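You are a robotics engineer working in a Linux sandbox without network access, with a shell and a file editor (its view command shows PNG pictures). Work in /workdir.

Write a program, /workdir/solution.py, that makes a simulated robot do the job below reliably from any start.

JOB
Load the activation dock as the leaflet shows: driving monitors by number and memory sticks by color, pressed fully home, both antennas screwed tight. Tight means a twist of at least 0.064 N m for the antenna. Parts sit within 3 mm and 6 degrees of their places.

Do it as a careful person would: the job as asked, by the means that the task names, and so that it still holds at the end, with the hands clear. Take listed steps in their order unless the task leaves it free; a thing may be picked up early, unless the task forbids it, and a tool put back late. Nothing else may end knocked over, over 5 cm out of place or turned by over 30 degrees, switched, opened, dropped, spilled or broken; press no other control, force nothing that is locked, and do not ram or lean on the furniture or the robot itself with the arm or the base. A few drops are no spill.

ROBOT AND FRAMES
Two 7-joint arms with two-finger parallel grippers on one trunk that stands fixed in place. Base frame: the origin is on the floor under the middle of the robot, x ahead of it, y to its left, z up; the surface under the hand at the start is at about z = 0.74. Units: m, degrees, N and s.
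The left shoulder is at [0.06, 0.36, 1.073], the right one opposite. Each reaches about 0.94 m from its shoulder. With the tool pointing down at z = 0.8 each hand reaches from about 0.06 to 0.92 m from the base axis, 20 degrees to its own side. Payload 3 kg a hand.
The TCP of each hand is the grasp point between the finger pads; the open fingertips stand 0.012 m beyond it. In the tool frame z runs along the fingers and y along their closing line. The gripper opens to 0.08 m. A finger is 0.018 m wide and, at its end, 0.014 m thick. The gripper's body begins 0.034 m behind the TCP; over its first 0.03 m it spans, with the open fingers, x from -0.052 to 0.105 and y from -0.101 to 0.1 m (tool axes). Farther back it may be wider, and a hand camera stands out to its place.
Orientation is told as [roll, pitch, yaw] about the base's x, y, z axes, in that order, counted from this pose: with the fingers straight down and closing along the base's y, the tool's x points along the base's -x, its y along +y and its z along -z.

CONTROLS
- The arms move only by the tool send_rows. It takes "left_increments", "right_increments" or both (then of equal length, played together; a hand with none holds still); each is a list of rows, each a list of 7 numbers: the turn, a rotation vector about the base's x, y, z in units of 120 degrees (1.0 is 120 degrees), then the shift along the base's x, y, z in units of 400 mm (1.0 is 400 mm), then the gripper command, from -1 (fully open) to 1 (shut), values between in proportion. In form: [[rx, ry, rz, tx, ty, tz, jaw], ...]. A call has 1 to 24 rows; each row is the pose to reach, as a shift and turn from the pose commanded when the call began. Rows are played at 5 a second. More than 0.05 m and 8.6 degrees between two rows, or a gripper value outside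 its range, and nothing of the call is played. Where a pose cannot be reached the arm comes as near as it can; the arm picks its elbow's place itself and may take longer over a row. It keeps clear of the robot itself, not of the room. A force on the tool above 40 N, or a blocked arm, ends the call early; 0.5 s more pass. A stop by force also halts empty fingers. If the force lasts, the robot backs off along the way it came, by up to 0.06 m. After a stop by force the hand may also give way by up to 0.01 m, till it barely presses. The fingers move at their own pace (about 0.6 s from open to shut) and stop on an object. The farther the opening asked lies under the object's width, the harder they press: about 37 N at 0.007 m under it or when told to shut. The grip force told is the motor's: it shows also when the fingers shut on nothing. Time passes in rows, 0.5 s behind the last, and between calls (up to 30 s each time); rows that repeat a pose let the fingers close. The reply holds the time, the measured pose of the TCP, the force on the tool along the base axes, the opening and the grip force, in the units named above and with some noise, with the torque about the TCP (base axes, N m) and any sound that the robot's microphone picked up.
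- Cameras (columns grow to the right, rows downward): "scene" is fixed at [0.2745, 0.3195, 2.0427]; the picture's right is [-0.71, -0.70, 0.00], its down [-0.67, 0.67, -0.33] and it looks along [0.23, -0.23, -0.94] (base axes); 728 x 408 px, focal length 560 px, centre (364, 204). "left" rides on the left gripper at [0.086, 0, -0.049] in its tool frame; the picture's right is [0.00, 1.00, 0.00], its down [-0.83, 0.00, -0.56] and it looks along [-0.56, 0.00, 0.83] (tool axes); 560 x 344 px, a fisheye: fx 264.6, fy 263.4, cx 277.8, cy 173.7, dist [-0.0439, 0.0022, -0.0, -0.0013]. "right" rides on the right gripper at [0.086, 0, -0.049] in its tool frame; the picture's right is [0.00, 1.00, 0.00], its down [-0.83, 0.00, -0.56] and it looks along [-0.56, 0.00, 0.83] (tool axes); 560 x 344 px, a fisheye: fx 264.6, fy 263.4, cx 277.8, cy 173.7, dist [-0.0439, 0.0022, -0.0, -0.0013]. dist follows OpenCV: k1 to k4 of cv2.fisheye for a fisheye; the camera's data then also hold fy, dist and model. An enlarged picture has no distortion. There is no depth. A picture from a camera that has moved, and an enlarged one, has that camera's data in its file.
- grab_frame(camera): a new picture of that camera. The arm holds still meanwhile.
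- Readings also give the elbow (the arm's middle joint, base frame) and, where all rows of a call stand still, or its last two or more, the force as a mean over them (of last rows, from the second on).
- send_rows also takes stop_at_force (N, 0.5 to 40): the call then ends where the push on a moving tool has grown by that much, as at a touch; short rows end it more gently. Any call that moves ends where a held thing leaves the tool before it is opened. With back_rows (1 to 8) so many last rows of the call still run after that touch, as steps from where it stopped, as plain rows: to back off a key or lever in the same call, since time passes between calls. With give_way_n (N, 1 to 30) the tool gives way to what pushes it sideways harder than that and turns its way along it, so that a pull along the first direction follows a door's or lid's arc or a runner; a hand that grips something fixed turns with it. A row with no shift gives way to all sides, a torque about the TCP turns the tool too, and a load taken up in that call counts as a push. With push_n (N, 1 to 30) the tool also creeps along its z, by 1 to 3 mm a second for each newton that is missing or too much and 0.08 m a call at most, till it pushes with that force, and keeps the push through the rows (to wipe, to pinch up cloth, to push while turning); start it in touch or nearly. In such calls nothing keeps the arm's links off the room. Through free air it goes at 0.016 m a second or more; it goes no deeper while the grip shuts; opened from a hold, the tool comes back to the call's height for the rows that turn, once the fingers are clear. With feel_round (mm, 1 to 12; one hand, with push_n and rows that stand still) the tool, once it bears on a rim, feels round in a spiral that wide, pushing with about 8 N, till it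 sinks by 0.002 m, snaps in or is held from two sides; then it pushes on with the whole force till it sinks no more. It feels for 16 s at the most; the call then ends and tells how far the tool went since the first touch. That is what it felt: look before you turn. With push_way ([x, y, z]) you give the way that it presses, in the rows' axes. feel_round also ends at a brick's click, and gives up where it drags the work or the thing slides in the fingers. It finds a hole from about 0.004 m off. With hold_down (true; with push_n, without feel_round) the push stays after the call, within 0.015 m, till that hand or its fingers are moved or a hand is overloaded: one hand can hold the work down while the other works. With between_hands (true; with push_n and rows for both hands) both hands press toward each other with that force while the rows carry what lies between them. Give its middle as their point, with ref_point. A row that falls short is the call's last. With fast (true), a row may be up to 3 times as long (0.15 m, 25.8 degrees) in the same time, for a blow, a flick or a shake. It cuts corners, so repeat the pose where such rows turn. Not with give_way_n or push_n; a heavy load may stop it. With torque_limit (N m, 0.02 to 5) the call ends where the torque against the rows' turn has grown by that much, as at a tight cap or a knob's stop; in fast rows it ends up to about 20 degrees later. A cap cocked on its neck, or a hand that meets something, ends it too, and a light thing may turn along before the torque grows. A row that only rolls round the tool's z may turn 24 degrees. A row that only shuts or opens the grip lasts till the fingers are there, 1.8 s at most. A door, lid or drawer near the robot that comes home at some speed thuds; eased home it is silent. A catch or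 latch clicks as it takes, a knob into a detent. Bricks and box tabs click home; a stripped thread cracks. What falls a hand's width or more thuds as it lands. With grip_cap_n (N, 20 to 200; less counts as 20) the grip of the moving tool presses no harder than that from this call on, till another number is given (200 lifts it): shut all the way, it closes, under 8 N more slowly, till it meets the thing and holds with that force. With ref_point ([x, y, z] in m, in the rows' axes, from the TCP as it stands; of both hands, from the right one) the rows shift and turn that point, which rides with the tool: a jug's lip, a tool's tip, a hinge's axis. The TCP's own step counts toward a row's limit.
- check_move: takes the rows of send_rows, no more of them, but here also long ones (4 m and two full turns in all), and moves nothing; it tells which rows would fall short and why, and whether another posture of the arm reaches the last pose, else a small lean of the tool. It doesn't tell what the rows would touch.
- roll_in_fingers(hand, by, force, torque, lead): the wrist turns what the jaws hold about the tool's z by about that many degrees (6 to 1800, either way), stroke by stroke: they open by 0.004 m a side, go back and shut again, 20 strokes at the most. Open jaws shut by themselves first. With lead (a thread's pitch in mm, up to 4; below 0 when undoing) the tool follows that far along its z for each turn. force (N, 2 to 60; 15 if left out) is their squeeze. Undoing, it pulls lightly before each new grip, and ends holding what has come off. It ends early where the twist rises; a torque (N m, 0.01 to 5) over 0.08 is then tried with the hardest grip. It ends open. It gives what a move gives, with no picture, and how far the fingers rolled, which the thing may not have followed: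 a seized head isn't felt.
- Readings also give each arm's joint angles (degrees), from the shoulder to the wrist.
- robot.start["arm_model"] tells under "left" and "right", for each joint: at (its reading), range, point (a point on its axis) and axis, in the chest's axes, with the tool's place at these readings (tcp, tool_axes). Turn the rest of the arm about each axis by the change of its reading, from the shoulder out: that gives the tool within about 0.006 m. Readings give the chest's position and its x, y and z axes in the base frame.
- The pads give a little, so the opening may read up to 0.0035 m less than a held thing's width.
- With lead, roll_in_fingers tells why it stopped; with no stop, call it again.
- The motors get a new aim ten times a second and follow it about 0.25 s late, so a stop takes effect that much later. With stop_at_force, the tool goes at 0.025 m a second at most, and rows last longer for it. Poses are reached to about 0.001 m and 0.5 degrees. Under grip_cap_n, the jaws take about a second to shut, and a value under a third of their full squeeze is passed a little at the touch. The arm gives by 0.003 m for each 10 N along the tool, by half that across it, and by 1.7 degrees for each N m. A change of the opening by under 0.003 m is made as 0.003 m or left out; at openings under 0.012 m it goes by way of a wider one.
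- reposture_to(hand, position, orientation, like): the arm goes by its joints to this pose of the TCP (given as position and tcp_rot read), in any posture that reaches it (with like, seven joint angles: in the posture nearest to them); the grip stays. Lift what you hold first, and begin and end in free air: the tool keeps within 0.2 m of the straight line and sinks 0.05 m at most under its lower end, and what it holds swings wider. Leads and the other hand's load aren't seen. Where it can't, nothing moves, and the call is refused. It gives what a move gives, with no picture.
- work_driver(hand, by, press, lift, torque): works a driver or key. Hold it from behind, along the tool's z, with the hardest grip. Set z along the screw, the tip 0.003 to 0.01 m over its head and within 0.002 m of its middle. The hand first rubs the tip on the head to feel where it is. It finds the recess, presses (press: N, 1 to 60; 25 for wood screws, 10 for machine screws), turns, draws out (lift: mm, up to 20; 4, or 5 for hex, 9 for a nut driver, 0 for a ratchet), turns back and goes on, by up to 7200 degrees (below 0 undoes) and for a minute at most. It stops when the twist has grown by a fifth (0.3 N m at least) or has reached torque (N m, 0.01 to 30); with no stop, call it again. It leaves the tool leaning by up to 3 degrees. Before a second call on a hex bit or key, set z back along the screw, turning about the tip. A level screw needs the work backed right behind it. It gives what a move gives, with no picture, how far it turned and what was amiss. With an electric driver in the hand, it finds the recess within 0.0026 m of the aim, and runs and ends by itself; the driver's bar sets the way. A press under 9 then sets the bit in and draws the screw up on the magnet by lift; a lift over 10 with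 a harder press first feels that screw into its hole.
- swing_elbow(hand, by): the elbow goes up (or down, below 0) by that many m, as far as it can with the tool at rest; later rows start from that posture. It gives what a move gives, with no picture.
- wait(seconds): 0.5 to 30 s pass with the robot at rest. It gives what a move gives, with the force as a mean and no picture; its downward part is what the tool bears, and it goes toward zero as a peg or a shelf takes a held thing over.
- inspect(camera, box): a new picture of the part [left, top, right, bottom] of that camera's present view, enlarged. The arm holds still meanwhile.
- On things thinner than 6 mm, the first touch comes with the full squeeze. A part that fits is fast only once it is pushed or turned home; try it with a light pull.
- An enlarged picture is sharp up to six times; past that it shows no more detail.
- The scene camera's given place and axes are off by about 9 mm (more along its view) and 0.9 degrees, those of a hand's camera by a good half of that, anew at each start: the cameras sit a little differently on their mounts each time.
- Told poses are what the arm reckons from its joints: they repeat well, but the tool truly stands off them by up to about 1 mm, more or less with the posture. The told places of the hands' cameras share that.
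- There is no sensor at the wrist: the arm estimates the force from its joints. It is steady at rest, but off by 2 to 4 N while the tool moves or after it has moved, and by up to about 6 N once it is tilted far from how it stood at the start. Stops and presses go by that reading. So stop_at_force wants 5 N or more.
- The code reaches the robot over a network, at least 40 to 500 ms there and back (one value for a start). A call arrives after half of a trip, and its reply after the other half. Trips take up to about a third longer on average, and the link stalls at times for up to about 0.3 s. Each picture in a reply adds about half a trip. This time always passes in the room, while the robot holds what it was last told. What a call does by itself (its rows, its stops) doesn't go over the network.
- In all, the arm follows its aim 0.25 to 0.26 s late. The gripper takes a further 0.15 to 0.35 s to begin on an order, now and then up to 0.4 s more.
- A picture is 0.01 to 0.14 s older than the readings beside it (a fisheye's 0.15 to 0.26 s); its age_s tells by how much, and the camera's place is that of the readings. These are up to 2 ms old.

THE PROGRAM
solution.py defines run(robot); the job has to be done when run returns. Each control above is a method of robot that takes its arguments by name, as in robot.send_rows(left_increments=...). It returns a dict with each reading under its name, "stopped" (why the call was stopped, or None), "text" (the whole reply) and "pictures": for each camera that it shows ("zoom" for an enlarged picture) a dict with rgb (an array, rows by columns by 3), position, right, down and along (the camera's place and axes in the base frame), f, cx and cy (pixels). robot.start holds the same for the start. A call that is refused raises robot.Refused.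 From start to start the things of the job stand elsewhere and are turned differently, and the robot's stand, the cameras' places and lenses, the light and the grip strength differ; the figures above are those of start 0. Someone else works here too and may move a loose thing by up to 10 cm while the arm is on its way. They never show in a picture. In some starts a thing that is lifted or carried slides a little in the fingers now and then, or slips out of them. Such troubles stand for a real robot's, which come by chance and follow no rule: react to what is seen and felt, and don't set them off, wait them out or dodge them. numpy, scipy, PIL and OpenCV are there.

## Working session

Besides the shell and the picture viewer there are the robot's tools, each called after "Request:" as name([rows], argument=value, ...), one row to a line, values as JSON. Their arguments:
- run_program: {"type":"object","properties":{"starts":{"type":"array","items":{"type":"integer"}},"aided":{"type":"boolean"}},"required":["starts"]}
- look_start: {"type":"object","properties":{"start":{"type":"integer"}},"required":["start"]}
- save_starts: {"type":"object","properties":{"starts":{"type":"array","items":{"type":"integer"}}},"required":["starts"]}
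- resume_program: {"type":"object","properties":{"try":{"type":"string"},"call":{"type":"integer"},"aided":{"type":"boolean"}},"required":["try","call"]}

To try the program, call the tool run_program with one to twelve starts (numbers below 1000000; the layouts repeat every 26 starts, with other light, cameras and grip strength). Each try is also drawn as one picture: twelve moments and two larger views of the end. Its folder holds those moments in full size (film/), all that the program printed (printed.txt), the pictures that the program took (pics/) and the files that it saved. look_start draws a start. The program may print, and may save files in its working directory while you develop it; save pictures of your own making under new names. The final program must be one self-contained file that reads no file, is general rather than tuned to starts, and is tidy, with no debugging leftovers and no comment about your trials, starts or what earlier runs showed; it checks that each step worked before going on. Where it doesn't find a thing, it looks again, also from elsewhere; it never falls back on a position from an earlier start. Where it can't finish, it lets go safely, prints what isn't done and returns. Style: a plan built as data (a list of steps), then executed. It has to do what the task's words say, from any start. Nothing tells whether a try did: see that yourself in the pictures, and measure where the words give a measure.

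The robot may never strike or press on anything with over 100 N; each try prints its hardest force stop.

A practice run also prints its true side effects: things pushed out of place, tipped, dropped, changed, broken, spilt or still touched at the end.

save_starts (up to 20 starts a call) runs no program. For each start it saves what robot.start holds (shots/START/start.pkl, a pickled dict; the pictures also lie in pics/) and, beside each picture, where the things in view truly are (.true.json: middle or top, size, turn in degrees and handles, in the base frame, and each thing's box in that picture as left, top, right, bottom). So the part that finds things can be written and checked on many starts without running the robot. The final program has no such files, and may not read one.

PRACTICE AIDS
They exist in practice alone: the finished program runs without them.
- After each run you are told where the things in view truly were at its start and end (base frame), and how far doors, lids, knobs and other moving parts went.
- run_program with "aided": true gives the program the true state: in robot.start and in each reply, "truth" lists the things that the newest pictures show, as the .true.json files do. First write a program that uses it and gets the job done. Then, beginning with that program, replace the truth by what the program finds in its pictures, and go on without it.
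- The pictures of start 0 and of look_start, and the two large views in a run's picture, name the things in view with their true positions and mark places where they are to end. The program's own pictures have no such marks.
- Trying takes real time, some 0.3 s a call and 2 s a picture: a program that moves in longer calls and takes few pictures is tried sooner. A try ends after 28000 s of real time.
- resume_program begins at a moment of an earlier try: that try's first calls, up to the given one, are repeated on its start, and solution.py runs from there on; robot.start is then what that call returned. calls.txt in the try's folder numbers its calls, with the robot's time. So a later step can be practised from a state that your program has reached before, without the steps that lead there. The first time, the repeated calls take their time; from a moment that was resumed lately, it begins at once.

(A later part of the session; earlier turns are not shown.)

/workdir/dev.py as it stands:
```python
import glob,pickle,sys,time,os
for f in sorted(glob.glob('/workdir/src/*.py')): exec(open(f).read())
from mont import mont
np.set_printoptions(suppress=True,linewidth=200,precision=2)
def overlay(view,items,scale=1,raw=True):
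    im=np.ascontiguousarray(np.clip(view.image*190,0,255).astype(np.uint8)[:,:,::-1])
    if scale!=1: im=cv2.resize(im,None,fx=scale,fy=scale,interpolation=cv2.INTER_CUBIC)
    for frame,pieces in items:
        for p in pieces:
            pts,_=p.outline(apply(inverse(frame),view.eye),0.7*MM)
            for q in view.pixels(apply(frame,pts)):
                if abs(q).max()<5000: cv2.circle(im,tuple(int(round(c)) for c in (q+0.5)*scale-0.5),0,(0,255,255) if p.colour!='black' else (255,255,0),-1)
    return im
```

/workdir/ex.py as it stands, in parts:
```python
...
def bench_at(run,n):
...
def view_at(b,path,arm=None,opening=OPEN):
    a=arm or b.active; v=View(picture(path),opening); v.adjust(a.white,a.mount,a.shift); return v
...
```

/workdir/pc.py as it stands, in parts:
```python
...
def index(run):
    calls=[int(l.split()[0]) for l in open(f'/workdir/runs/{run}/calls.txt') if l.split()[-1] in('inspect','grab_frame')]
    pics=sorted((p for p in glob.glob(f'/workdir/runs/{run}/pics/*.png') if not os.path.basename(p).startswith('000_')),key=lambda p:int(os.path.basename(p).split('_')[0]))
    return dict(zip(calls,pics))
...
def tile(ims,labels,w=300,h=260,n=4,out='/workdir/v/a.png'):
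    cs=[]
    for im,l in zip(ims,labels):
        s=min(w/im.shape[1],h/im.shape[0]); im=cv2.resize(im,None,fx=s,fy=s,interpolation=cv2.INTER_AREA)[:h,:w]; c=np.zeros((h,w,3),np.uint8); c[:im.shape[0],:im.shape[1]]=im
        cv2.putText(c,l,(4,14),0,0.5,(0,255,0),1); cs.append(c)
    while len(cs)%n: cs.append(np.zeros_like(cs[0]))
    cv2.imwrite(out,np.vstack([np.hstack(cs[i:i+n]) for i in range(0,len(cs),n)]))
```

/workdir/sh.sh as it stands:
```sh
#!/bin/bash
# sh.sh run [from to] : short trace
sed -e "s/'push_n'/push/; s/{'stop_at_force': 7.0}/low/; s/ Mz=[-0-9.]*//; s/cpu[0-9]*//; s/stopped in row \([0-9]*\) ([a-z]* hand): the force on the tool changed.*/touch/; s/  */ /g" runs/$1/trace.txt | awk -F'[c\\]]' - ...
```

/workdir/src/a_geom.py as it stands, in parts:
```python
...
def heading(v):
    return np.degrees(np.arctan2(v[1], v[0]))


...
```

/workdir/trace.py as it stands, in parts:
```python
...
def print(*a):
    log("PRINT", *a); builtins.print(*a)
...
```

Request:
run_program(starts=[78,82,83,86,88,89,92,93,94,95,100,102], aided=true)

```text
start 78: the program ran to its end; ended at 1189 s after 552 calls; force stops 0; side effects: none; picture: runs/026_start78/film.png
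truly, at the start (base frame, m): driving monitor middle [0.519, -0.167, 0.768], turned -64.0 degrees; driving monitor middle [0.798, 0.289, 0.752], turned 58.0 degrees; driving monitor middle [0.783, -0.124, 0.752], turned -27.0 degrees; driving monitor middle [0.491, 0.158, 0.752], turned -8.0 degrees; driving monitor middle [0.632, 0.324, 0.768], turned -84.0 degrees; driving monitor middle [0.578, -0.139, 0.768], turned -64.0 degrees; memory stick middle [0.57, -0.204, 0.773], turned -64.0 degrees; memory stick middle [0.591, 0.375, 0.773], turned -84.0 degrees; antenna middle [0.633, -0.173, 0.778], turned -64.0 degrees; antenna middle [0.66, 0.383, 0.778], turned -84.0 degrees; plug-in holder middle [0.587, -0.159, 0.75], turned -64.0 degrees; plug-in holder middle [0.629, 0.346, 0.75], turned -84.0 degrees; display sign middle [0.56, -0.395, 0.76], turned -96.0 degrees; umbrella canopy middle [0.71, -0.38, 0.768], turned -90.0 degrees
truly, at the end (base frame, m): driving monitor middle [0.716, 0.165, 0.782], turned -90.0 degrees; driving monitor middle [0.716, 0.095, 0.782], turned -90.0 degrees; driving monitor middle [0.716, 0.025, 0.782], turned -90.0 degrees; driving monitor middle [0.65, 0.165, 0.782], turned -90.0 degrees; driving monitor middle [0.65, 0.095, 0.782], turned -90.0 degrees; driving monitor middle [0.65, 0.025, 0.782], turned -90.0 degrees; memory stick middle [0.65, 0.223, 0.787], turned -90.0 degrees; memory stick middle [0.65, -0.033, 0.787], turned -90.0 degrees; antenna middle [0.726, -0.033, 0.807], turned -53.0 degrees; antenna middle [0.726, 0.223, 0.807], turned -99.0 degrees; foot ring middle [0.52, -0.535, 0.745], turned -90.0 degrees; display sign middle [0.56, -0.395, 0.76], turned -96.0 degrees; plug-in holder middle [0.629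, 0.346, 0.75], turned -84.0 degrees; display base middle [0.67, -0.595, 0.759], turned -90.0 degrees; umbrella canopy middle [0.71, -0.38, 0.768], turned -90.0 degrees; display car middle [0.54, -0.805, 0.755], turned -82.0 degrees
the monitor 4 has moved
The dock is loaded.

start 82: the program ran to its end; ended at 1311 s after 632 calls; force stops 1, the hardest at 40 N; side effects: none; picture: runs/026_start82/film.png
truly, at the start (base frame, m): driving monitor middle [0.498, -0.025, 0.752], turned 76.0 degrees; driving monitor middle [0.773, 0.146, 0.752], turned -104.0 degrees; driving monitor middle [0.752, -0.123, 0.752], turned -108.0 degrees; driving monitor middle [0.448, 0.136, 0.752], turned -45.0 degrees; driving monitor middle [0.621, 0.208, 0.76], turned 1.0 degrees; driving monitor middle [0.578, -0.192, 0.768], turned -98.0 degrees; memory stick middle [0.535, -0.241, 0.773], turned -98.0 degrees; memory stick middle [0.596, 0.322, 0.773], turned -86.0 degrees; antenna middle [0.605, -0.251, 0.778], turned -98.0 degrees; antenna middle [0.666, 0.327, 0.778], turned -86.0 degrees; plug-in holder middle [0.575, -0.213, 0.75], turned -98.0 degrees; umbrella canopy middle [0.66, -0.43, 0.768], turned -90.0 degrees; display sign middle [0.51, -0.445, 0.76], turned -96.0 degrees; plug-in holder middle [0.634, 0.292, 0.75], turned -86.0 degrees
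truly, at the end (base frame, m): driving monitor middle [0.666, 0.115, 0.782], turned -90.0 degrees; driving monitor middle [0.666, 0.045, 0.782], turned -90.0 degrees; driving monitor middle [0.666, -0.025, 0.782], turned -90.0 degrees; driving monitor middle [0.6, 0.115, 0.782], turned -90.0 degrees; driving monitor middle [0.6, 0.045, 0.782], turned -90.0 degrees; driving monitor middle [0.6, -0.025, 0.782], turned -90.0 degrees; memory stick middle [0.6, 0.173, 0.787], turned -90.0 degrees; memory stick middle [0.6, -0.083, 0.787], turned -90.0 degrees; antenna middle [0.676, -0.083, 0.807], turned -76.0 degrees; antenna middle [0.676, 0.173, 0.807], turned -94.0 degrees; display sign middle [0.51, -0.445, 0.76], turned -96.0 degrees; foot ring middle [0.47, -0.585, 0.745], turned -90.0 degrees; umbrella canopy middle [0.66, -0.43, 0.768], turned -90.0 degrees; display base middle [0.62, -0.645, 0.759], turned -90.0 degrees; plug-in holder middle [0.634, 0.292, 0.75], turned -86.0 degrees; plug-in holder middle [0.575, -0.213, 0.75], turned -98.0 degrees
The dock is loaded.

start 83: the program ran to its end; ended at 1247 s after 574 calls; force stops 0; side effects: none; picture: runs/026_start83/film.png
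truly, at the start (base frame, m): driving monitor middle [0.484, -0.14, 0.752], turned 87.0 degrees; driving monitor middle [0.714, 0.273, 0.768], turned 64.0 degrees; driving monitor middle [0.75, -0.094, 0.752], turned -85.0 degrees; driving monitor middle [0.516, 0.336, 0.752], turned 83.0 degrees; driving monitor middle [0.655, 0.301, 0.768], turned -116.0 degrees; driving monitor middle [0.638, -0.094, 0.768], turned -86.0 degrees; memory stick middle [0.607, -0.152, 0.773], turned -86.0 degrees; memory stick middle [0.648, 0.366, 0.773], turned -116.0 degrees; antenna middle [0.677, -0.147, 0.778], turned -86.0 degrees; antenna middle [0.711, 0.335, 0.778], turned -116.0 degrees; umbrella canopy middle [0.66, -0.38, 0.768], turned -90.0 degrees; plug-in holder middle [0.665, 0.321, 0.75], turned -116.0 degrees; plug-in holder middle [0.639, -0.116, 0.75], turned -86.0 degrees; display sign middle [0.51, -0.395, 0.76], turned -96.0 degrees; foot ring middle [0.47, -0.535, 0.745], turned -90.0 degrees; leaflet middle [0.895, 0.077, 0.873], turned -87.0 degrees
truly, at the end (base frame, m): driving monitor middle [0.666, 0.165, 0.782], turned -90.0 degrees; driving monitor middle [0.666, 0.095, 0.782], turned -90.0 degrees; driving monitor middle [0.666, 0.025, 0.782], turned -90.0 degrees; driving monitor middle [0.6, 0.165, 0.782], turned -90.0 degrees; driving monitor middle [0.6, 0.095, 0.782], turned -90.0 degrees; driving monitor middle [0.6, 0.025, 0.782], turned -90.0 degrees; memory stick middle [0.6, 0.223, 0.787], turned -90.0 degrees; memory stick middle [0.6, -0.033, 0.787], turned -90.0 degrees; antenna middle [0.676, -0.033, 0.807], turned -78.0 degrees; antenna middle [0.676, 0.223, 0.807], turned -116.0 degrees; foot ring middle [0.47, -0.535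, 0.745], turned -90.0 degrees; display sign middle [0.51, -0.395, 0.76], turned -96.0 degrees; display base middle [0.62, -0.595, 0.759], turned -90.0 degrees; umbrella canopy middle [0.66, -0.38, 0.768], turned -90.0 degrees; plug-in holder middle [0.665, 0.321, 0.75], turned -116.0 degrees; display house middle [0.58, -0.77, 0.763], turned -75.0 degrees
The dock is loaded.

start 86: the program ran to its end; ended at 1396 s after 647 calls; force stops 0; side effects: none; picture: runs/026_start86/film.png
truly, at the start (base frame, m): driving monitor middle [0.521, 0.04, 0.752], turned -142.0 degrees; driving monitor middle [0.774, 0.346, 0.752], turned 78.0 degrees; driving monitor middle [0.807, 0.043, 0.752], turned 25.0 degrees; driving monitor middle [0.526, 0.165, 0.752], turned -99.0 degrees; driving monitor middle [0.626, 0.306, 0.768], turned -85.0 degrees; driving monitor middle [0.68, -0.118, 0.768], turned -88.0 degrees; memory stick middle [0.647, -0.174, 0.773], turned -88.0 degrees; memory stick middle [0.587, 0.358, 0.773], turned -85.0 degrees; antenna middle [0.717, -0.172, 0.778], turned -88.0 degrees; antenna middle [0.656, 0.363, 0.778], turned -85.0 degrees; plug-in holder middle [0.624, 0.328, 0.75], turned -85.0 degrees; plug-in holder middle [0.681, -0.14, 0.75], turned -88.0 degrees; display sign middle [0.56, -0.395, 0.76], turned -96.0 degrees; umbrella canopy middle [0.71, -0.38, 0.768], turned -90.0 degrees
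truly, at the end (base frame, m): driving monitor middle [0.716, 0.165, 0.782], turned -90.0 degrees; driving monitor middle [0.716, 0.095, 0.782], turned -90.0 degrees; driving monitor middle [0.716, 0.025, 0.782], turned -90.0 degrees; driving monitor middle [0.65, 0.165, 0.782], turned -90.0 degrees; driving monitor middle [0.65, 0.095, 0.782], turned -90.0 degrees; driving monitor middle [0.65, 0.025, 0.782], turned -90.0 degrees; memory stick middle [0.65, 0.223, 0.787], turned -89.0 degrees; memory stick middle [0.65, -0.033, 0.787], turned -90.0 degrees; antenna middle [0.726, -0.033, 0.807], turned -68.0 degrees; antenna middle [0.726, 0.223, 0.807], turned -94.0 degrees; foot ring middle [0.52, -0.535, 0.745], turned -90.0 degrees; display sign middle [0.56, -0.395, 0.76], turned -96.0 degrees; plug-in holder middle [0.624, 0.328, 0.75], turned -85.0 degrees; display base middle [0.67, -0.595, 0.759], turned -90.0 degrees; umbrella canopy middle [0.71, -0.38, 0.768], turned -90.0 degrees; display car middle [0.54, -0.805, 0.755], turned -82.0 degrees
The dock is loaded.

start 88: the program ran to its end; ended at 1255 s after 588 calls; force stops 0; side effects: none; picture: runs/026_start88/film.png
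truly, at the start (base frame, m): driving monitor middle [0.556, -0.054, 0.752], turned 38.0 degrees; driving monitor middle [0.862, 0.224, 0.752], turned 112.0 degrees; driving monitor middle [0.836, -0.211, 0.752], turned -92.0 degrees; driving monitor middle [0.582, 0.269, 0.752], turned 74.0 degrees; driving monitor middle [0.71, 0.21, 0.768], turned -90.0 degrees; driving monitor middle [0.63, -0.248, 0.768], turned -85.0 degrees; memory stick middle [0.601, -0.306, 0.773], turned -85.0 degrees; memory stick middle [0.675, 0.265, 0.773], turned -90.0 degrees; antenna middle [0.67, -0.299, 0.778], turned -85.0 degrees; antenna middle [0.745, 0.265, 0.778], turned -90.0 degrees; plug-in holder middle [0.71, 0.232, 0.75], turned -90.0 degrees; plug-in holder middle [0.633, -0.27, 0.75], turned -85.0 degrees; display sign middle [0.61, -0.495, 0.76], turned -96.0 degrees; umbrella canopy middle [0.76, -0.48, 0.768], turned -90.0 degrees
truly, at the end (base frame, m): driving monitor middle [0.766, 0.065, 0.782], turned -91.0 degrees; driving monitor middle [0.766, -0.005, 0.782], turned -90.0 degrees; driving monitor middle [0.766, -0.075, 0.782], turned -90.0 degrees; driving monitor middle [0.7, 0.065, 0.782], turned -90.0 degrees; driving monitor middle [0.7, -0.005, 0.782], turned -90.0 degrees; driving monitor middle [0.7, -0.075, 0.782], turned -90.0 degrees; memory stick middle [0.7, 0.123, 0.787], turned -90.0 degrees; memory stick middle [0.7, -0.133, 0.787], turned -90.0 degrees; antenna middle [0.776, -0.133, 0.807], turned -72.0 degrees; antenna middle [0.776, 0.123, 0.807], turned -80.0 degrees; display sign middle [0.61, -0.495, 0.76], turned -96.0 degrees; foot ring middle [0.57, -0.635, 0.745], turned -90.0 degrees; plug-in holder middle [0.633, -0.27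, 0.75], turned -85.0 degrees; umbrella canopy middle [0.76, -0.48, 0.768], turned -90.0 degrees; display base middle [0.72, -0.695, 0.759], turned -90.0 degrees
The dock is loaded.

start 89: the program ran to its end; ended at 1724 s after 777 calls; force stops 0; side effects: none; picture: runs/026_start89/film.png
truly, at the start (base frame, m): driving monitor middle [0.585, -0.005, 0.752], turned -75.0 degrees; driving monitor middle [0.707, 0.272, 0.768], turned 89.0 degrees; driving monitor middle [0.817, -0.167, 0.752], turned 87.0 degrees; driving monitor middle [0.5, 0.195, 0.752], turned 68.0 degrees; driving monitor middle [0.647, 0.212, 0.76], turned -172.0 degrees; driving monitor middle [0.602, -0.204, 0.768], turned -75.0 degrees; memory stick middle [0.582, -0.266, 0.773], turned -75.0 degrees; memory stick middle [0.608, 0.329, 0.773], turned -91.0 degrees; antenna middle [0.65, -0.248, 0.778], turned -75.0 degrees; antenna middle [0.678, 0.327, 0.778], turned -91.0 degrees; plug-in holder middle [0.607, -0.225, 0.75], turned -75.0 degrees; plug-in holder middle [0.643, 0.295, 0.75], turned -91.0 degrees; display sign middle [0.56, -0.445, 0.76], turned -96.0 degrees; umbrella canopy middle [0.71, -0.43, 0.768], turned -90.0 degrees; foot ring middle [0.52, -0.585, 0.745], turned -90.0 degrees
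truly, at the end (base frame, m): driving monitor middle [0.716, 0.115, 0.782], turned -90.0 degrees; driving monitor middle [0.716, 0.045, 0.782], turned -90.0 degrees; driving monitor middle [0.716, -0.025, 0.782], turned -90.0 degrees; driving monitor middle [0.566, 0.131, 0.76], turned 149.0 degrees; driving monitor middle [0.65, 0.045, 0.782], turned -90.0 degrees; driving monitor middle [0.65, -0.025, 0.782], turned -90.0 degrees; memory stick middle [0.65, 0.173, 0.787], turned -90.0 degrees; memory stick middle [0.65, -0.083, 0.788], turned -90.0 degrees; antenna middle [0.726, -0.083, 0.807], turned -61.0 degrees; antenna middle [0.726, 0.173, 0.807], turned -99.0 degrees; display sign middle [0.56, -0.445, 0.76], turned -96.0 degrees; foot ring middle [0.52, -0.585, 0.745], turned -90.0 degrees; umbrella canopy middle [0.71, -0.43, 0.768], turned -90.0 degrees; display base middle [0.67, -0.645, 0.759], turned -90.0 degrees; plug-in holder middle [0.643, 0.295, 0.75], turned -91.0 degrees; plug-in holder middle [0.608, -0.225, 0.75], turned -75.0 degrees
a part slipped out of the left hand
a part slipped out of the left hand
the monitor 4 is not where it was
the monitor 4 is not where it was
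the monitor 4 is not where it was
the monitor 4 is not where it was
the monitor 4 is not where it was
the monitor 4 is not where it was
the monitor 4 is not where it was
Not done: monitor 4

start 92: the program ran to its end; ended at 1647 s after 725 calls; force stops 0; side effects: none; picture: runs/026_start92/film.png
truly, at the start (base frame, m): driving monitor middle [0.567, -0.213, 0.752], turned 179.0 degrees; driving monitor middle [0.79, 0.1, 0.752], turned 150.0 degrees; driving monitor middle [0.807, -0.267, 0.752], turned -128.0 degrees; driving monitor middle [0.531, 0.068, 0.752], turned 146.0 degrees; driving monitor middle [0.66, 0.16, 0.768], turned -90.0 degrees; driving monitor middle [0.66, -0.27, 0.768], turned -90.0 degrees; memory stick middle [0.625, -0.325, 0.773], turned -90.0 degrees; memory stick middle [0.625, 0.215, 0.773], turned -90.0 degrees; antenna middle [0.695, -0.325, 0.778], turned -90.0 degrees; antenna middle [0.695, 0.215, 0.778], turned -90.0 degrees; plug-in holder middle [0.66, 0.182, 0.75], turned -90.0 degrees; leaflet middle [0.957, -0.071, 0.873], turned -90.0 degrees; display sign middle [0.56, -0.545, 0.76], turned -96.0 degrees; plug-in holder middle [0.66, -0.292, 0.75], turned -90.0 degrees
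truly, at the end (base frame, m): driving monitor middle [0.716, 0.015, 0.782], turned -90.0 degrees; driving monitor middle [0.716, -0.055, 0.782], turned -90.0 degrees; driving monitor middle [0.716, -0.125, 0.782], turned -90.0 degrees; driving monitor middle [0.65, 0.015, 0.782], turned -90.0 degrees; driving monitor middle [0.65, -0.055, 0.782], turned -90.0 degrees; driving monitor middle [0.65, -0.125, 0.782], turned -90.0 degrees; memory stick middle [0.65, 0.073, 0.787], turned -90.0 degrees; memory stick middle [0.65, -0.183, 0.787], turned -90.0 degrees; antenna middle [0.726, -0.183, 0.807], turned -74.0 degrees; antenna middle [0.726, 0.073, 0.807], turned -88.0 degrees; display sign middle [0.56, -0.545, 0.76], turned -96.0 degrees; foot ring middle [0.52, -0.685, 0.745], turned -90.0 degrees; umbrella canopy middle [0.71, -0.53, 0.768], turned -90.0 degrees; plug-in holder middle [0.66, -0.292, 0.75], turned -90.0 degrees; display base middle [0.67, -0.745, 0.759], turned -90.0 degrees
a part slipped out of the left hand
the monitor 3 is not where it was
The dock is loaded.

start 93: the program ran to its end; ended at 1774 s after 766 calls; force stops 0; side effects: none; picture: runs/026_start93/film.png
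truly, at the start (base frame, m): driving monitor middle [0.437, -0.078, 0.752], turned -167.0 degrees; driving monitor middle [0.796, 0.239, 0.752], turned 8.0 degrees; driving monitor middle [0.714, -0.184, 0.768], turned -97.0 degrees; driving monitor middle [0.439, 0.15, 0.752], turned 105.0 degrees; driving monitor middle [0.61, 0.26, 0.768], turned -90.0 degrees; driving monitor middle [0.649, -0.177, 0.768], turned -97.0 degrees; memory stick middle [0.608, -0.228, 0.773], turned -97.0 degrees; memory stick middle [0.575, 0.315, 0.773], turned -90.0 degrees; antenna middle [0.678, -0.235, 0.778], turned -97.0 degrees; antenna middle [0.645, 0.315, 0.778], turned -90.0 degrees; display sign middle [0.51, -0.445, 0.76], turned -96.0 degrees; umbrella canopy middle [0.66, -0.43, 0.768], turned -90.0 degrees; plug-in holder middle [0.61, 0.282, 0.75], turned -90.0 degrees; plug-in holder middle [0.647, -0.199, 0.75], turned -97.0 degrees; foot ring middle [0.47, -0.585, 0.745], turned -90.0 degrees; display base middle [0.62, -0.645, 0.759], turned -90.0 degrees
truly, at the end (base frame, m): driving monitor middle [0.666, 0.115, 0.782], turned -90.0 degrees; driving monitor middle [0.88, 0.242, 0.752], turned 8.0 degrees; driving monitor middle [0.666, -0.025, 0.782], turned -90.0 degrees; driving monitor middle [0.6, 0.115, 0.782], turned -90.0 degrees; driving monitor middle [0.6, 0.045, 0.782], turned -90.0 degrees; driving monitor middle [0.6, -0.025, 0.782], turned -90.0 degrees; memory stick middle [0.6, 0.173, 0.787], turned -90.0 degrees; memory stick middle [0.6, -0.083, 0.787], turned -90.0 degrees; antenna middle [0.676, -0.083, 0.807], turned -69.0 degrees; antenna middle [0.676, 0.173, 0.807], turned -104.0 degrees; display sign middle [0.51, -0.445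, 0.76], turned -96.0 degrees; foot ring middle [0.47, -0.585, 0.745], turned -90.0 degrees; umbrella canopy middle [0.66, -0.43, 0.768], turned -90.0 degrees; display base middle [0.62, -0.645, 0.759], turned -90.0 degrees; plug-in holder middle [0.61, 0.282, 0.75], turned -90.0 degrees; display house middle [0.58, -0.82, 0.763], turned -75.0 degrees
the monitor 2 is not where it was
there is no way to take the monitor 2
there is no way to take the monitor 2
there is no way to take the monitor 2
a part slipped out of the left hand
there is no way to take the monitor 2
the monitor 2 is not where it was
there is no way to take the monitor 2
there is no way to take the monitor 2
Not done: monitor 2

start 94: the program ran to its end; ended at 1383 s after 638 calls; force stops 0; side effects: none; picture: runs/026_start94/film.png
truly, at the start (base frame, m): driving monitor middle [0.546, -0.176, 0.752], turned 128.0 degrees; driving monitor middle [0.823, 0.177, 0.752], turned 1.0 degrees; driving monitor middle [0.838, -0.208, 0.752], turned 66.0 degrees; driving monitor middle [0.552, 0.078, 0.752], turned -104.0 degrees; driving monitor middle [0.632, 0.034, 0.76], turned -36.0 degrees; driving monitor middle [0.654, -0.256, 0.768], turned -91.0 degrees; memory stick middle [0.618, -0.31, 0.773], turned -91.0 degrees; memory stick middle [0.599, 0.282, 0.773], turned -94.0 degrees; antenna middle [0.688, -0.311, 0.778], turned -91.0 degrees; antenna middle [0.668, 0.277, 0.778], turned -94.0 degrees; display sign middle [0.61, -0.495, 0.76], turned -96.0 degrees; plug-in holder middle [0.653, -0.278, 0.75], turned -91.0 degrees; umbrella canopy middle [0.76, -0.48, 0.768], turned -90.0 degrees
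truly, at the end (base frame, m): driving monitor middle [0.766, 0.065, 0.782], turned -90.0 degrees; driving monitor middle [0.766, -0.005, 0.782], turned -90.0 degrees; driving monitor middle [0.766, -0.075, 0.782], turned -90.0 degrees; driving monitor middle [0.7, 0.065, 0.782], turned -90.0 degrees; driving monitor middle [0.7, -0.005, 0.782], turned -90.0 degrees; driving monitor middle [0.7, -0.075, 0.782], turned -90.0 degrees; memory stick middle [0.7, 0.123, 0.787], turned -90.0 degrees; memory stick middle [0.7, -0.133, 0.787], turned -90.0 degrees; antenna middle [0.776, -0.133, 0.807], turned -75.0 degrees; antenna middle [0.776, 0.123, 0.807], turned -88.0 degrees; display sign middle [0.61, -0.495, 0.76], turned -96.0 degrees; foot ring middle [0.57, -0.635, 0.745], turned -90.0 degrees; plug-in holder middle [0.653, -0.278, 0.75], turned -91.0 degrees; plug-in holder middle [0.631, 0.246, 0.75], turned -94.0 degrees; umbrella canopy middle [0.76, -0.48, 0.768], turned -90.0 degrees; display base middle [0.72, -0.695, 0.759], turned -90.0 degrees
the monitor 1 has moved
The dock is loaded.

start 95: the program ran to its end; ended at 1110 s after 524 calls; force stops 0; side effects: none; picture: runs/026_start95/film.png
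truly, at the start (base frame, m): driving monitor middle [0.552, -0.039, 0.752], turned -25.0 degrees; driving monitor middle [0.772, 0.271, 0.768], turned 95.0 degrees; driving monitor middle [0.74, -0.217, 0.752], turned 105.0 degrees; driving monitor middle [0.496, 0.27, 0.752], turned -102.0 degrees; driving monitor middle [0.708, 0.265, 0.768], turned -85.0 degrees; driving monitor middle [0.583, -0.187, 0.768], turned -94.0 degrees; memory stick middle [0.544, -0.239, 0.773], turned -94.0 degrees; memory stick middle [0.668, 0.316, 0.773], turned -85.0 degrees; antenna middle [0.614, -0.245, 0.778], turned -94.0 degrees; antenna middle [0.737, 0.323, 0.778], turned -85.0 degrees; display sign middle [0.56, -0.445, 0.76], turned -96.0 degrees; plug-in holder middle [0.706, 0.287, 0.75], turned -85.0 degrees; plug-in holder middle [0.581, -0.209, 0.75], turned -94.0 degrees; umbrella canopy middle [0.71, -0.43, 0.768], turned -90.0 degrees; foot ring middle [0.52, -0.585, 0.745], turned -90.0 degrees; display base middle [0.67, -0.645, 0.759], turned -90.0 degrees
truly, at the end (base frame, m): driving monitor middle [0.716, 0.115, 0.782], turned -90.0 degrees; driving monitor middle [0.716, 0.045, 0.782], turned -90.0 degrees; driving monitor middle [0.716, -0.025, 0.782], turned -90.0 degrees; driving monitor middle [0.65, 0.115, 0.782], turned -90.0 degrees; driving monitor middle [0.65, 0.045, 0.782], turned -90.0 degrees; driving monitor middle [0.65, -0.025, 0.782], turned -90.0 degrees; memory stick middle [0.65, 0.173, 0.787], turned -90.0 degrees; memory stick middle [0.65, -0.083, 0.787], turned -90.0 degrees; antenna middle [0.726, -0.083, 0.807], turned -82.0 degrees; antenna middle [0.726, 0.173, 0.807], turned -93.0 degrees; display sign middle [0.56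, -0.445, 0.76], turned -96.0 degrees; foot ring middle [0.52, -0.585, 0.745], turned -90.0 degrees; umbrella canopy middle [0.71, -0.43, 0.768], turned -90.0 degrees; display base middle [0.67, -0.645, 0.759], turned -90.0 degrees; plug-in holder middle [0.582, -0.209, 0.75], turned -94.0 degrees; plug-in holder middle [0.706, 0.287, 0.75], turned -85.0 degrees
The dock is loaded.

start 100: the program ran to its end; ended at 1445 s after 602 calls; force stops 0; side effects: none; picture: runs/026_start100/film.png
truly, at the start (base frame, m): driving monitor middle [0.576, -0.176, 0.752], turned 143.0 degrees; driving monitor middle [0.833, 0.126, 0.768], turned 89.0 degrees; driving monitor middle [0.787, -0.334, 0.768], turned -124.0 degrees; driving monitor middle [0.599, 0.199, 0.752], turned 43.0 degrees; driving monitor middle [0.768, 0.127, 0.768], turned -91.0 degrees; driving monitor middle [0.734, -0.297, 0.768], turned -124.0 degrees; memory stick middle [0.674, -0.323, 0.773], turned -124.0 degrees; memory stick middle [0.734, 0.182, 0.773], turned -91.0 degrees; antenna middle [0.731, -0.363, 0.778], turned -124.0 degrees; antenna middle [0.804, 0.181, 0.778], turned -91.0 degrees; display sign middle [0.61, -0.545, 0.76], turned -96.0 degrees; plug-in holder middle [0.768, 0.149, 0.75], turned -91.0 degrees; foot ring middle [0.57, -0.685, 0.745], turned -90.0 degrees; umbrella canopy middle [0.76, -0.53, 0.768], turned -90.0 degrees; plug-in holder middle [0.721, -0.316, 0.75], turned -124.0 degrees
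truly, at the end (base frame, m): driving monitor middle [0.766, 0.015, 0.782], turned -90.0 degrees; driving monitor middle [0.766, -0.055, 0.782], turned -90.0 degrees; driving monitor middle [0.766, -0.125, 0.782], turned -90.0 degrees; driving monitor middle [0.7, 0.015, 0.782], turned -90.0 degrees; driving monitor middle [0.7, -0.055, 0.782], turned -90.0 degrees; driving monitor middle [0.7, -0.125, 0.782], turned -90.0 degrees; memory stick middle [0.7, 0.073, 0.787], turned -90.0 degrees; memory stick middle [0.7, -0.183, 0.787], turned -90.0 degrees; antenna middle [0.776, -0.183, 0.807], turned -99.0 degrees; antenna middle [0.776, 0.073, 0.807], turned -98.0 degrees; display sign middle [0.61, -0.545, 0.76], turned -96.0 degrees; foot ring middle [0.57, -0.685, 0.745], turned -90.0 degrees; umbrella canopy middle [0.76, -0.53, 0.768], turned -90.0 degrees; plug-in holder middle [0.721, -0.316, 0.75], turned -124.0 degrees
the monitor 1 has moved
the monitor 4 has moved
The dock is loaded.

start 102: the program ran to its end; ended at 1803 s after 862 calls; force stops 0; side effects: none; picture: runs/026_start102/film.png
truly, at the start (base frame, m): driving monitor middle [0.575, -0.052, 0.752], turned 70.0 degrees; driving monitor middle [0.821, 0.25, 0.752], turned -64.0 degrees; driving monitor middle [0.777, -0.156, 0.752], turned -153.0 degrees; driving monitor middle [0.551, 0.206, 0.752], turned 151.0 degrees; driving monitor middle [0.736, 0.322, 0.768], turned -85.0 degrees; driving monitor middle [0.657, -0.166, 0.768], turned -68.0 degrees; memory stick middle [0.645, -0.23, 0.773], turned -68.0 degrees; memory stick middle [0.697, 0.374, 0.773], turned -85.0 degrees; antenna middle [0.71, -0.205, 0.778], turned -68.0 degrees; antenna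 middle [0.767, 0.379, 0.778], turned -85.0 degrees; plug-in holder middle [0.735, 0.343, 0.75], turned -85.0 degrees; display sign middle [0.61, -0.395, 0.76], turned -96.0 degrees; plug-in holder middle [0.665, -0.187, 0.75], turned -68.0 degrees; umbrella canopy middle [0.76, -0.38, 0.768], turned -90.0 degrees; foot ring middle [0.57, -0.535, 0.745], turned -90.0 degrees
truly, at the end (base frame, m): driving monitor middle [0.766, 0.165, 0.782], turned -90.0 degrees; driving monitor middle [0.766, 0.095, 0.782], turned -90.0 degrees; driving monitor middle [0.766, 0.025, 0.782], turned -90.0 degrees; driving monitor middle [0.7, 0.165, 0.782], turned -90.0 degrees; driving monitor middle [0.7, 0.095, 0.782], turned -90.0 degrees; driving monitor middle [0.7, 0.025, 0.783], turned -90.0 degrees; memory stick middle [0.7, 0.223, 0.787], turned -90.0 degrees; memory stick middle [0.7, -0.033, 0.787], turned -90.0 degrees; antenna middle [0.776, -0.033, 0.807], turned -41.0 degrees; antenna middle [0.776, 0.223, 0.807], turned -82.0 degrees; foot ring middle [0.57, -0.535, 0.745], turned -90.0 degrees; display sign middle [0.61, -0.395, 0.76], turned -96.0 degrees; display base middle [0.72, -0.595, 0.759], turned -90.0 degrees; display car middle [0.59, -0.805, 0.755], turned -82.0 degrees; umbrella canopy middle [0.76, -0.38, 0.768], turned -90.0 degrees; plug-in holder middle [0.734, 0.343, 0.75], turned -85.0 degrees
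a part slipped out of the right hand
the monitor 4 is not where it was
The dock is loaded.
```

```bash
cd /workdir; ls runs | tail -13; grep -n "monitor 4\|PRINT\|survey" runs/026_start89/trace.txt | cut -c1-260 | head -60
```

```text
025_start61
026_start100
026_start102
026_start78
026_start82
026_start83
026_start86
026_start88
026_start89
026_start92
026_start93
026_start94
026_start95
2:[48 c37] survey fix4 monitor 1:[585, -4, 751]l90 monitor 2:[707, 273, 768]l0 monitor 3:[818, -167, 750]l89 monitor 4:[500, 196, 752]l90 monitor 5:[646, 213, 760]l4 monitor 6:[602, -204, 767]l0 ple stick:[582, -267, 771]l1 ink stick:[608, 330, 772]l1 t antenn
7:[110 c53] PRINT a part slipped out of the left hand
8:[168 c83] survey fix4 monitor 1:[585, -5, 752]l90 monitor 2:[707, 273, 768]l0 monitor 3:[818, -167, 750]l89 monitor 4:[500, 196, 752]l90 monitor 5:[646, 213, 760]l4 monitor 6:[602, -204, 767]l0 ple stick:[582, -267, 771]l1 ink stick:[608, 330, 772]l1 t anten
58:[481 c259] examine monitor 4 r a=0.94 [499.9 195.5 752.3] err=[-0.1  0.5  0.3] tilt=90.0/90 misfit=[169.6 -29.7 164.7] cpu0
63:[521 c280] examine monitor 4 l a=0.99 [492.2 126.1 760.7] err=[0.2 1.1 0.7] tilt=0.0/0 misfit=[157.7 -21.3  89.9] cpu0
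68:[535 c289] PRINT a part slipped out of the left hand
70:[590 c319] survey fix4 monitor 4:[492, 126, 761]l0 monitor 5:[646, 213, 760]l4 monitor 6:[602, -204, 767]l0 ple stick:[582, -267, 771]l1 ink stick:[608, 330, 772]l1 t antenna:[678, 328, 775]l0 t antenna:[650, -248, 775]l0 cpu20
71:[620 c324] PRINT the monitor 4 is not where it was
72:[673 c353] survey fix4 monitor 4:[492, 126, 761]l0 monitor 5:[646, 213, 760]l4 monitor 6:[602, -204, 767]l0 ple stick:[582, -267, 771]l1 ink stick:[608, 330, 772]l1 t antenna:[678, 328, 775]l0 t antenna:[650, -248, 775]l0 cpu21
73:[703 c357] PRINT the monitor 4 is not where it was
74:[756 c386] survey fix4 monitor 4:[492, 126, 761]l0 monitor 5:[646, 213, 760]l4 monitor 6:[602, -204, 767]l0 ple stick:[582, -267, 771]l1 ink stick:[608, 330, 772]l1 t antenna:[678, 328, 775]l0 t antenna:[650, -248, 775]l0 cpu20
76:[784 c391] PRINT the monitor 4 is not where it was
161:[1420 c647] PRINT the monitor 4 is not where it was
163:[1478 c678] survey fix4 monitor 4:[492, 126, 761]l0 cpu18
164:[1505 c682] PRINT the monitor 4 is not where it was
166:[1560 c712] survey fix4 monitor 4:[492, 126, 761]l0 cpu19
167:[1588 c716] PRINT the monitor 4 is not where it was
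168:[1640 c745] survey fix4 monitor 4:[492, 126, 761]l0 cpu17
169:[1666 c749] PRINT the monitor 4 is not where it was
176:[1724 c776] PRINT Not done: monitor 4
```

```bash
cd /workdir && grep -n "monitor 2\|PRINT\|survey" runs/026_start93/trace.txt | cut -c1-260 | head -50; echo; grep -n -B6 -A6 "40\.[0-9]* N\|over 40\|above 40\|overload" runs/026_start82/trace.txt | cut -c1-220 | head -40; cat pc.py
```

```text
2:[53 c37] survey fix4 monitor 1:[437, -78, 751]l89 monitor 2:[796, 239, 751]l90 monitor 3:[716, -185, 767]l5 monitor 4:[439, 150, 751]l82 monitor 5:[611, 260, 767]l2 monitor 6:[650, -177, 767]l2 ple stick:[609, -228, 772]l0 ink stick:[576, 316, 772]l0 t anten
19:[198 c95] PRINT the monitor 2 is not where it was
21:[257 c125] survey fix4 monitor 2:[880, 242, 751]l87 monitor 3:[716, -185, 767]l5 monitor 4:[439, 150, 751]l82 monitor 5:[611, 260, 767]l2 monitor 6:[650, -177, 767]l2 ple stick:[609, -228, 772]l0 ink stick:[576, 316, 772]l0 t antenna:[646, 315, 776]l0 t ant
22:[276 c130] examine monitor 2 l a=0.90 [880.1 241.7 752.3] err=[ 0.1 -0.3  0.3] tilt=90.0/90 misfit=[291.  -29.7 124.5] cpu0
23:[276 c130] PRINT there is no way to take the monitor 2
25:[337 c160] survey fix4 monitor 2:[880, 242, 752]l90 monitor 3:[716, -185, 767]l5 monitor 4:[439, 150, 751]l82 monitor 5:[611, 260, 767]l2 monitor 6:[650, -177, 767]l2 ple stick:[609, -228, 772]l0 ink stick:[576, 316, 772]l0 t antenna:[646, 315, 776]l0 t ant
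26:[352 c165] examine monitor 2 l a=0.92 [880.3 241.9 752.1] err=[ 0.3 -0.1  0.1] tilt=90.0/90 misfit=[291.3 -29.9 124.6] cpu0
27:[352 c165] PRINT there is no way to take the monitor 2
29:[411 c195] survey fix4 monitor 2:[880, 242, 752]l90 monitor 3:[716, -185, 767]l5 monitor 4:[439, 150, 751]l82 monitor 5:[611, 260, 767]l2 monitor 6:[650, -177, 767]l2 ple stick:[609, -228, 772]l0 ink stick:[576, 316, 772]l0 t antenna:[646, 315, 776]l0 t ant
30:[427 c201] examine monitor 2 l a=0.90 [880.3 241.9 751.9] err=[ 0.3 -0.1 -0.1] tilt=90.0/90 misfit=[291.2 -30.1 124.5] cpu0
31:[427 c201] PRINT there is no way to take the monitor 2
66:[636 c309] PRINT a part slipped out of the left hand
68:[695 c339] survey fix4 monitor 2:[880, 242, 752]l90 monitor 5:[658, 280, 771]l88 monitor 6:[650, -177, 767]l2 ple stick:[609, -228, 772]l0 ink stick:[576, 316, 772]l0 t antenna:[646, 315, 776]l0 t antenna:[678, -236, 776]l1 cpu5
159:[1454 c619] examine monitor 2 l a=0.98 [880.1 241.8 752.5] err=[ 0.1 -0.2  0.5] tilt=90.0/90 misfit=[291.  -29.5 124.5] cpu0
160:[1454 c619] PRINT there is no way to take the monitor 2
161:[1516 c649] survey fix4 monitor 2:[880, 242, 753]l90 cpu14
162:[1543 c654] PRINT the monitor 2 is not where it was
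165:[1602 c685] survey fix4 monitor 2:[880, 242, 753]l90 cpu1
166:[1620 c691] examine monitor 2 l a=0.88 [880.  242.  752.5] err=[ 0.  -0.   0.5] tilt=90.0/90 misfit=[291.1 -29.5 124.6] cpu0
167:[1620 c691] PRINT there is no way to take the monitor 2
168:[1681 c721] survey fix4 monitor 2:[880, 242, 752]l90 cpu1
170:[1697 c728] examine monitor 2 l a=0.97 [880.  241.6 752.1] err=[ 0.  -0.4  0.1] tilt=90.0/90 misfit=[290.8 -29.9 124.5] cpu0
171:[1697 c728] PRINT there is no way to take the monitor 2
181:[1774 c765] PRINT Not done: monitor 2

import glob,re,cv2,os,json,numpy as np
def index(run):
    calls=[int(l.split()[0]) for l in open(f'/workdir/runs/{run}/calls.txt') if l.split()[-1] in('inspect','grab_frame')]
    pics=sorted((p for p in glob.glob(f'/workdir/runs/{run}/pics/*.png') if not os.path.basename(p).startswith('000_')),key=lambda p:int(os.path.basename(p).split('_')[0]))
    return dict(zip(calls,pics))
def picture(p,start=None):
    d=json.load(open(p[:-3]+'json')); d['rgb']=cv2.imread(p)[:,:,::-1].copy(); return d
def tile(ims,labels,w=300,h=260,n=4,out='/workdir/v/a.png'):
    cs=[]
    for im,l in zip(ims,labels):
        s=min(w/im.shape[1],h/im.shape[0]); im=cv2.resize(im,None,fx=s,fy=s,interpolation=cv2.INTER_AREA)[:h,:w]; c=np.zeros((h,w,3),np.uint8); c[:im.shape[0],:im.shape[1]]=im
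        cv2.putText(c,l,(4,14),0,0.5,(0,255,0),1); cs.append(c)
    while len(cs)%n: cs.append(np.zeros_like(cs[0]))
    cv2.imwrite(out,np.vstack([np.hstack(cs[i:i+n]) for i in range(0,len(cs),n)]))
```

```bash
cd /workdir && cat > t37.py <<'E'
from ex import *
run='026_start89'; I=index(run); b=bench_at(run,280)
ks=[k for k in sorted(I) if 290<=k<=320]; print(ks)
tile([cv2.imread(I[k]) for k in ks],[str(k) for k in ks],w=420,h=258,n=4)
print(b.dock[:3,3])
E
python t37.py; W=220 ./sh.sh 026_start89 270 325; grep -n "F=\[.*[34][0-9]\.[0-9]\]" runs/026_start82/trace.txt | cut -c1-250 | head
```

```text
[295, 297, 299, 301, 303, 306, 310, 312, 314, 316, 318, 320]
[0.68 0.05 0.77]
[506 c271] hop l p=[492.5 140.3 900.2] ang=[-89.7 -33.8 -0.1] F=[-1.5 0.1 -1.8] w=45.6 dq [ 0. -0. -0. -0. -0. -0. 1.]
[510 c273] l low p=[492.2 141.5 761.8] ang=[-90.1 -34.2 0. ] F=[-1.8 1. -0.9] w=45.6 
[521 c280] examine monitor 4 l a=0.99 [492.2 126.1 760.7] err=[0.2 1.1 0.7] tilt=0.0/0 misfit=[157.7 -21.3 89.9] 
[521 c280] choose l c=0.5 w=24/38 pick=[-0.1 8. ] place=[-90. 8.] goal=[649.6 115.7 782. ] at=[ 0. -0. 8.5] 
[526 c282] hop l p=[492. 125.7 900.4] ang=[0. 7.9 0.1] F=[-0.7 0.6 0.7] w=79.7 dq [ 1. 0. -1. -0. 0. -0. 0.]
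[531 c286] l low p=[492.5 126.4 769.2] ang=[-0.1 8.1 -0.2] F=[0.4 1.5 0.1] w=38.2 
[535 c289] l {} p=[503.3 125.7 830.5] ang=[-7.3 7.8 -0.1] F=[ 0.4 -0.2 -0.7] w=0.0 stopped in row 3 (left hand): the held thing left the tool; the comman 
[535 c289] PRINT a part slipped out of the left hand
[561 c303] hop l p=[ 653. 296. 1013.4] ang=[-105. 9.9 -0.2] F=[-0.7 -0.3 1. ] w=79.9 dq [-3. 0. 3. -0. -1. 0. 0.]
[590 c319] survey fix4 monitor 4:[492, 126, 761]l0 monitor 5:[646, 213, 760]l4 monitor 6:[602, -204, 767]l0 ple stick:[582, -267, 771]l1 ink stick:[608, 330, 772]l1 t antenna:[678, 328, 775]l0 t antenna:[650, -248, 775]l
[620 c324] PRINT the monitor 4 is not where it was
```

View /workdir/v/a.png

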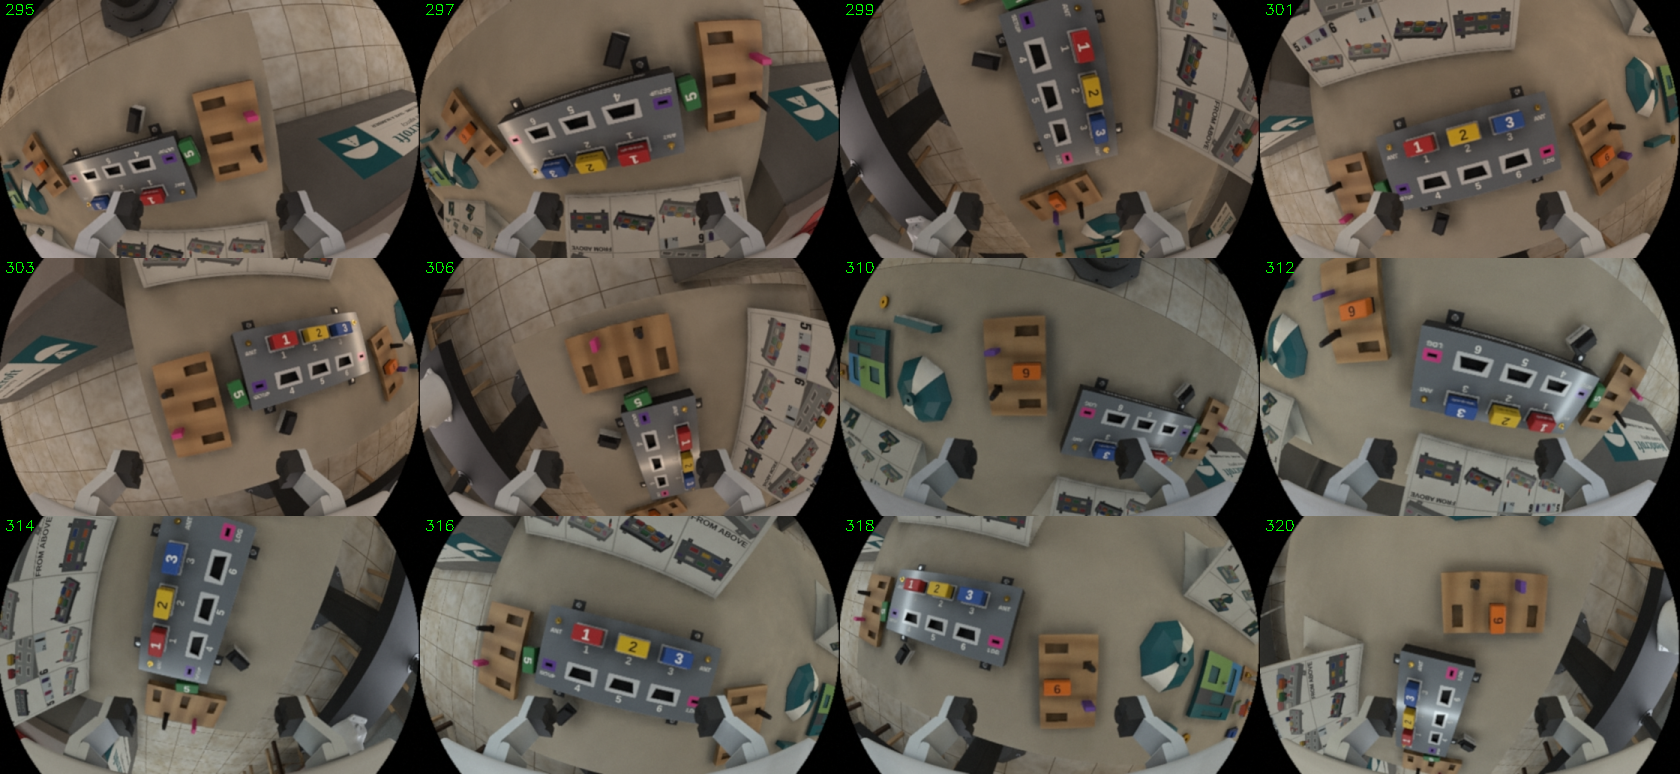

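```bash
cd /workdir && cat > t37.py <<'E'
from ex import *
run='026_start93'; I=index(run); b=bench_at(run,130)
ks=[k for k in sorted(I) if 100<=k<=131]; print(ks)
ks=ks[2:6]+ks[-2:]
bodies=b.bodies()
tile([overlay(view_at(b,I[k],b.arms[0]),[b.fixtures['leaflet'],(b.parts[1].pose,b.parts[1].shape)]) for k in ks],[str(k) for k in ks],w=560,h=344,n=3)
print(b.dock[:3,3]*1000,b.fixtures['leaflet'][0][:3,3]*1000,heading(b.fixtures['leaflet'][0][:3,0]),b.parts[1].pose)
E
python t37.py; grep -n "40" runs/026_start82/calls.txt | head -3;  grep -n "touch\|stopped" runs/026_start82/trace.txt | grep -v "changed" | cut -c1-250 | head
```

```text
[101, 103, 105, 107, 109, 111, 115, 117, 120, 122, 124, 126, 129, 131]
[633.14  44.52 774.  ] [831.98 -36.44 740.  ] -85.99709048146241 [[ 0.99  0.    0.13  0.88]
 [ 0.13 -0.   -0.99  0.24]
 [-0.    1.   -0.    0.75]
 [ 0.    0.    0.    1.  ]]
40:40 81.0 s inspect
140:140 285.3 s send_rows
173:173 340.9 s send_rows
104:[704 c388]       r {'push_n': 10, 'feel_round': 4} p=[600.  -26.2 795.3] ang=[90.  -1.1 -0.4] F=[2.4 0.9 0.5] Mz=0.150 w=23.9 stopped in row 10 (right hand): it sank and bears again, or is held fr 
119:[765 c425]       l {'push_n': 30} p=[600.4 173.5 798.8] ang=[-90.   -8.1   0.6] F=[-1.3  2.9  0.6] Mz=0.040 w=9.0 stopped in row 4 (left hand): the force on the tool passed its limit a ['heard: snap']
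138:[856 c483]       l {'push_n': 10, 'feel_round': 4} p=[676.1 171.9 812.5] ang=[-89.7  -0.5   0.2] F=[ 2.6 -0.2  0.5] Mz=0.130 w=12.8 stopped in row 10 (left hand): it sank and bears again, or is held fro 
```

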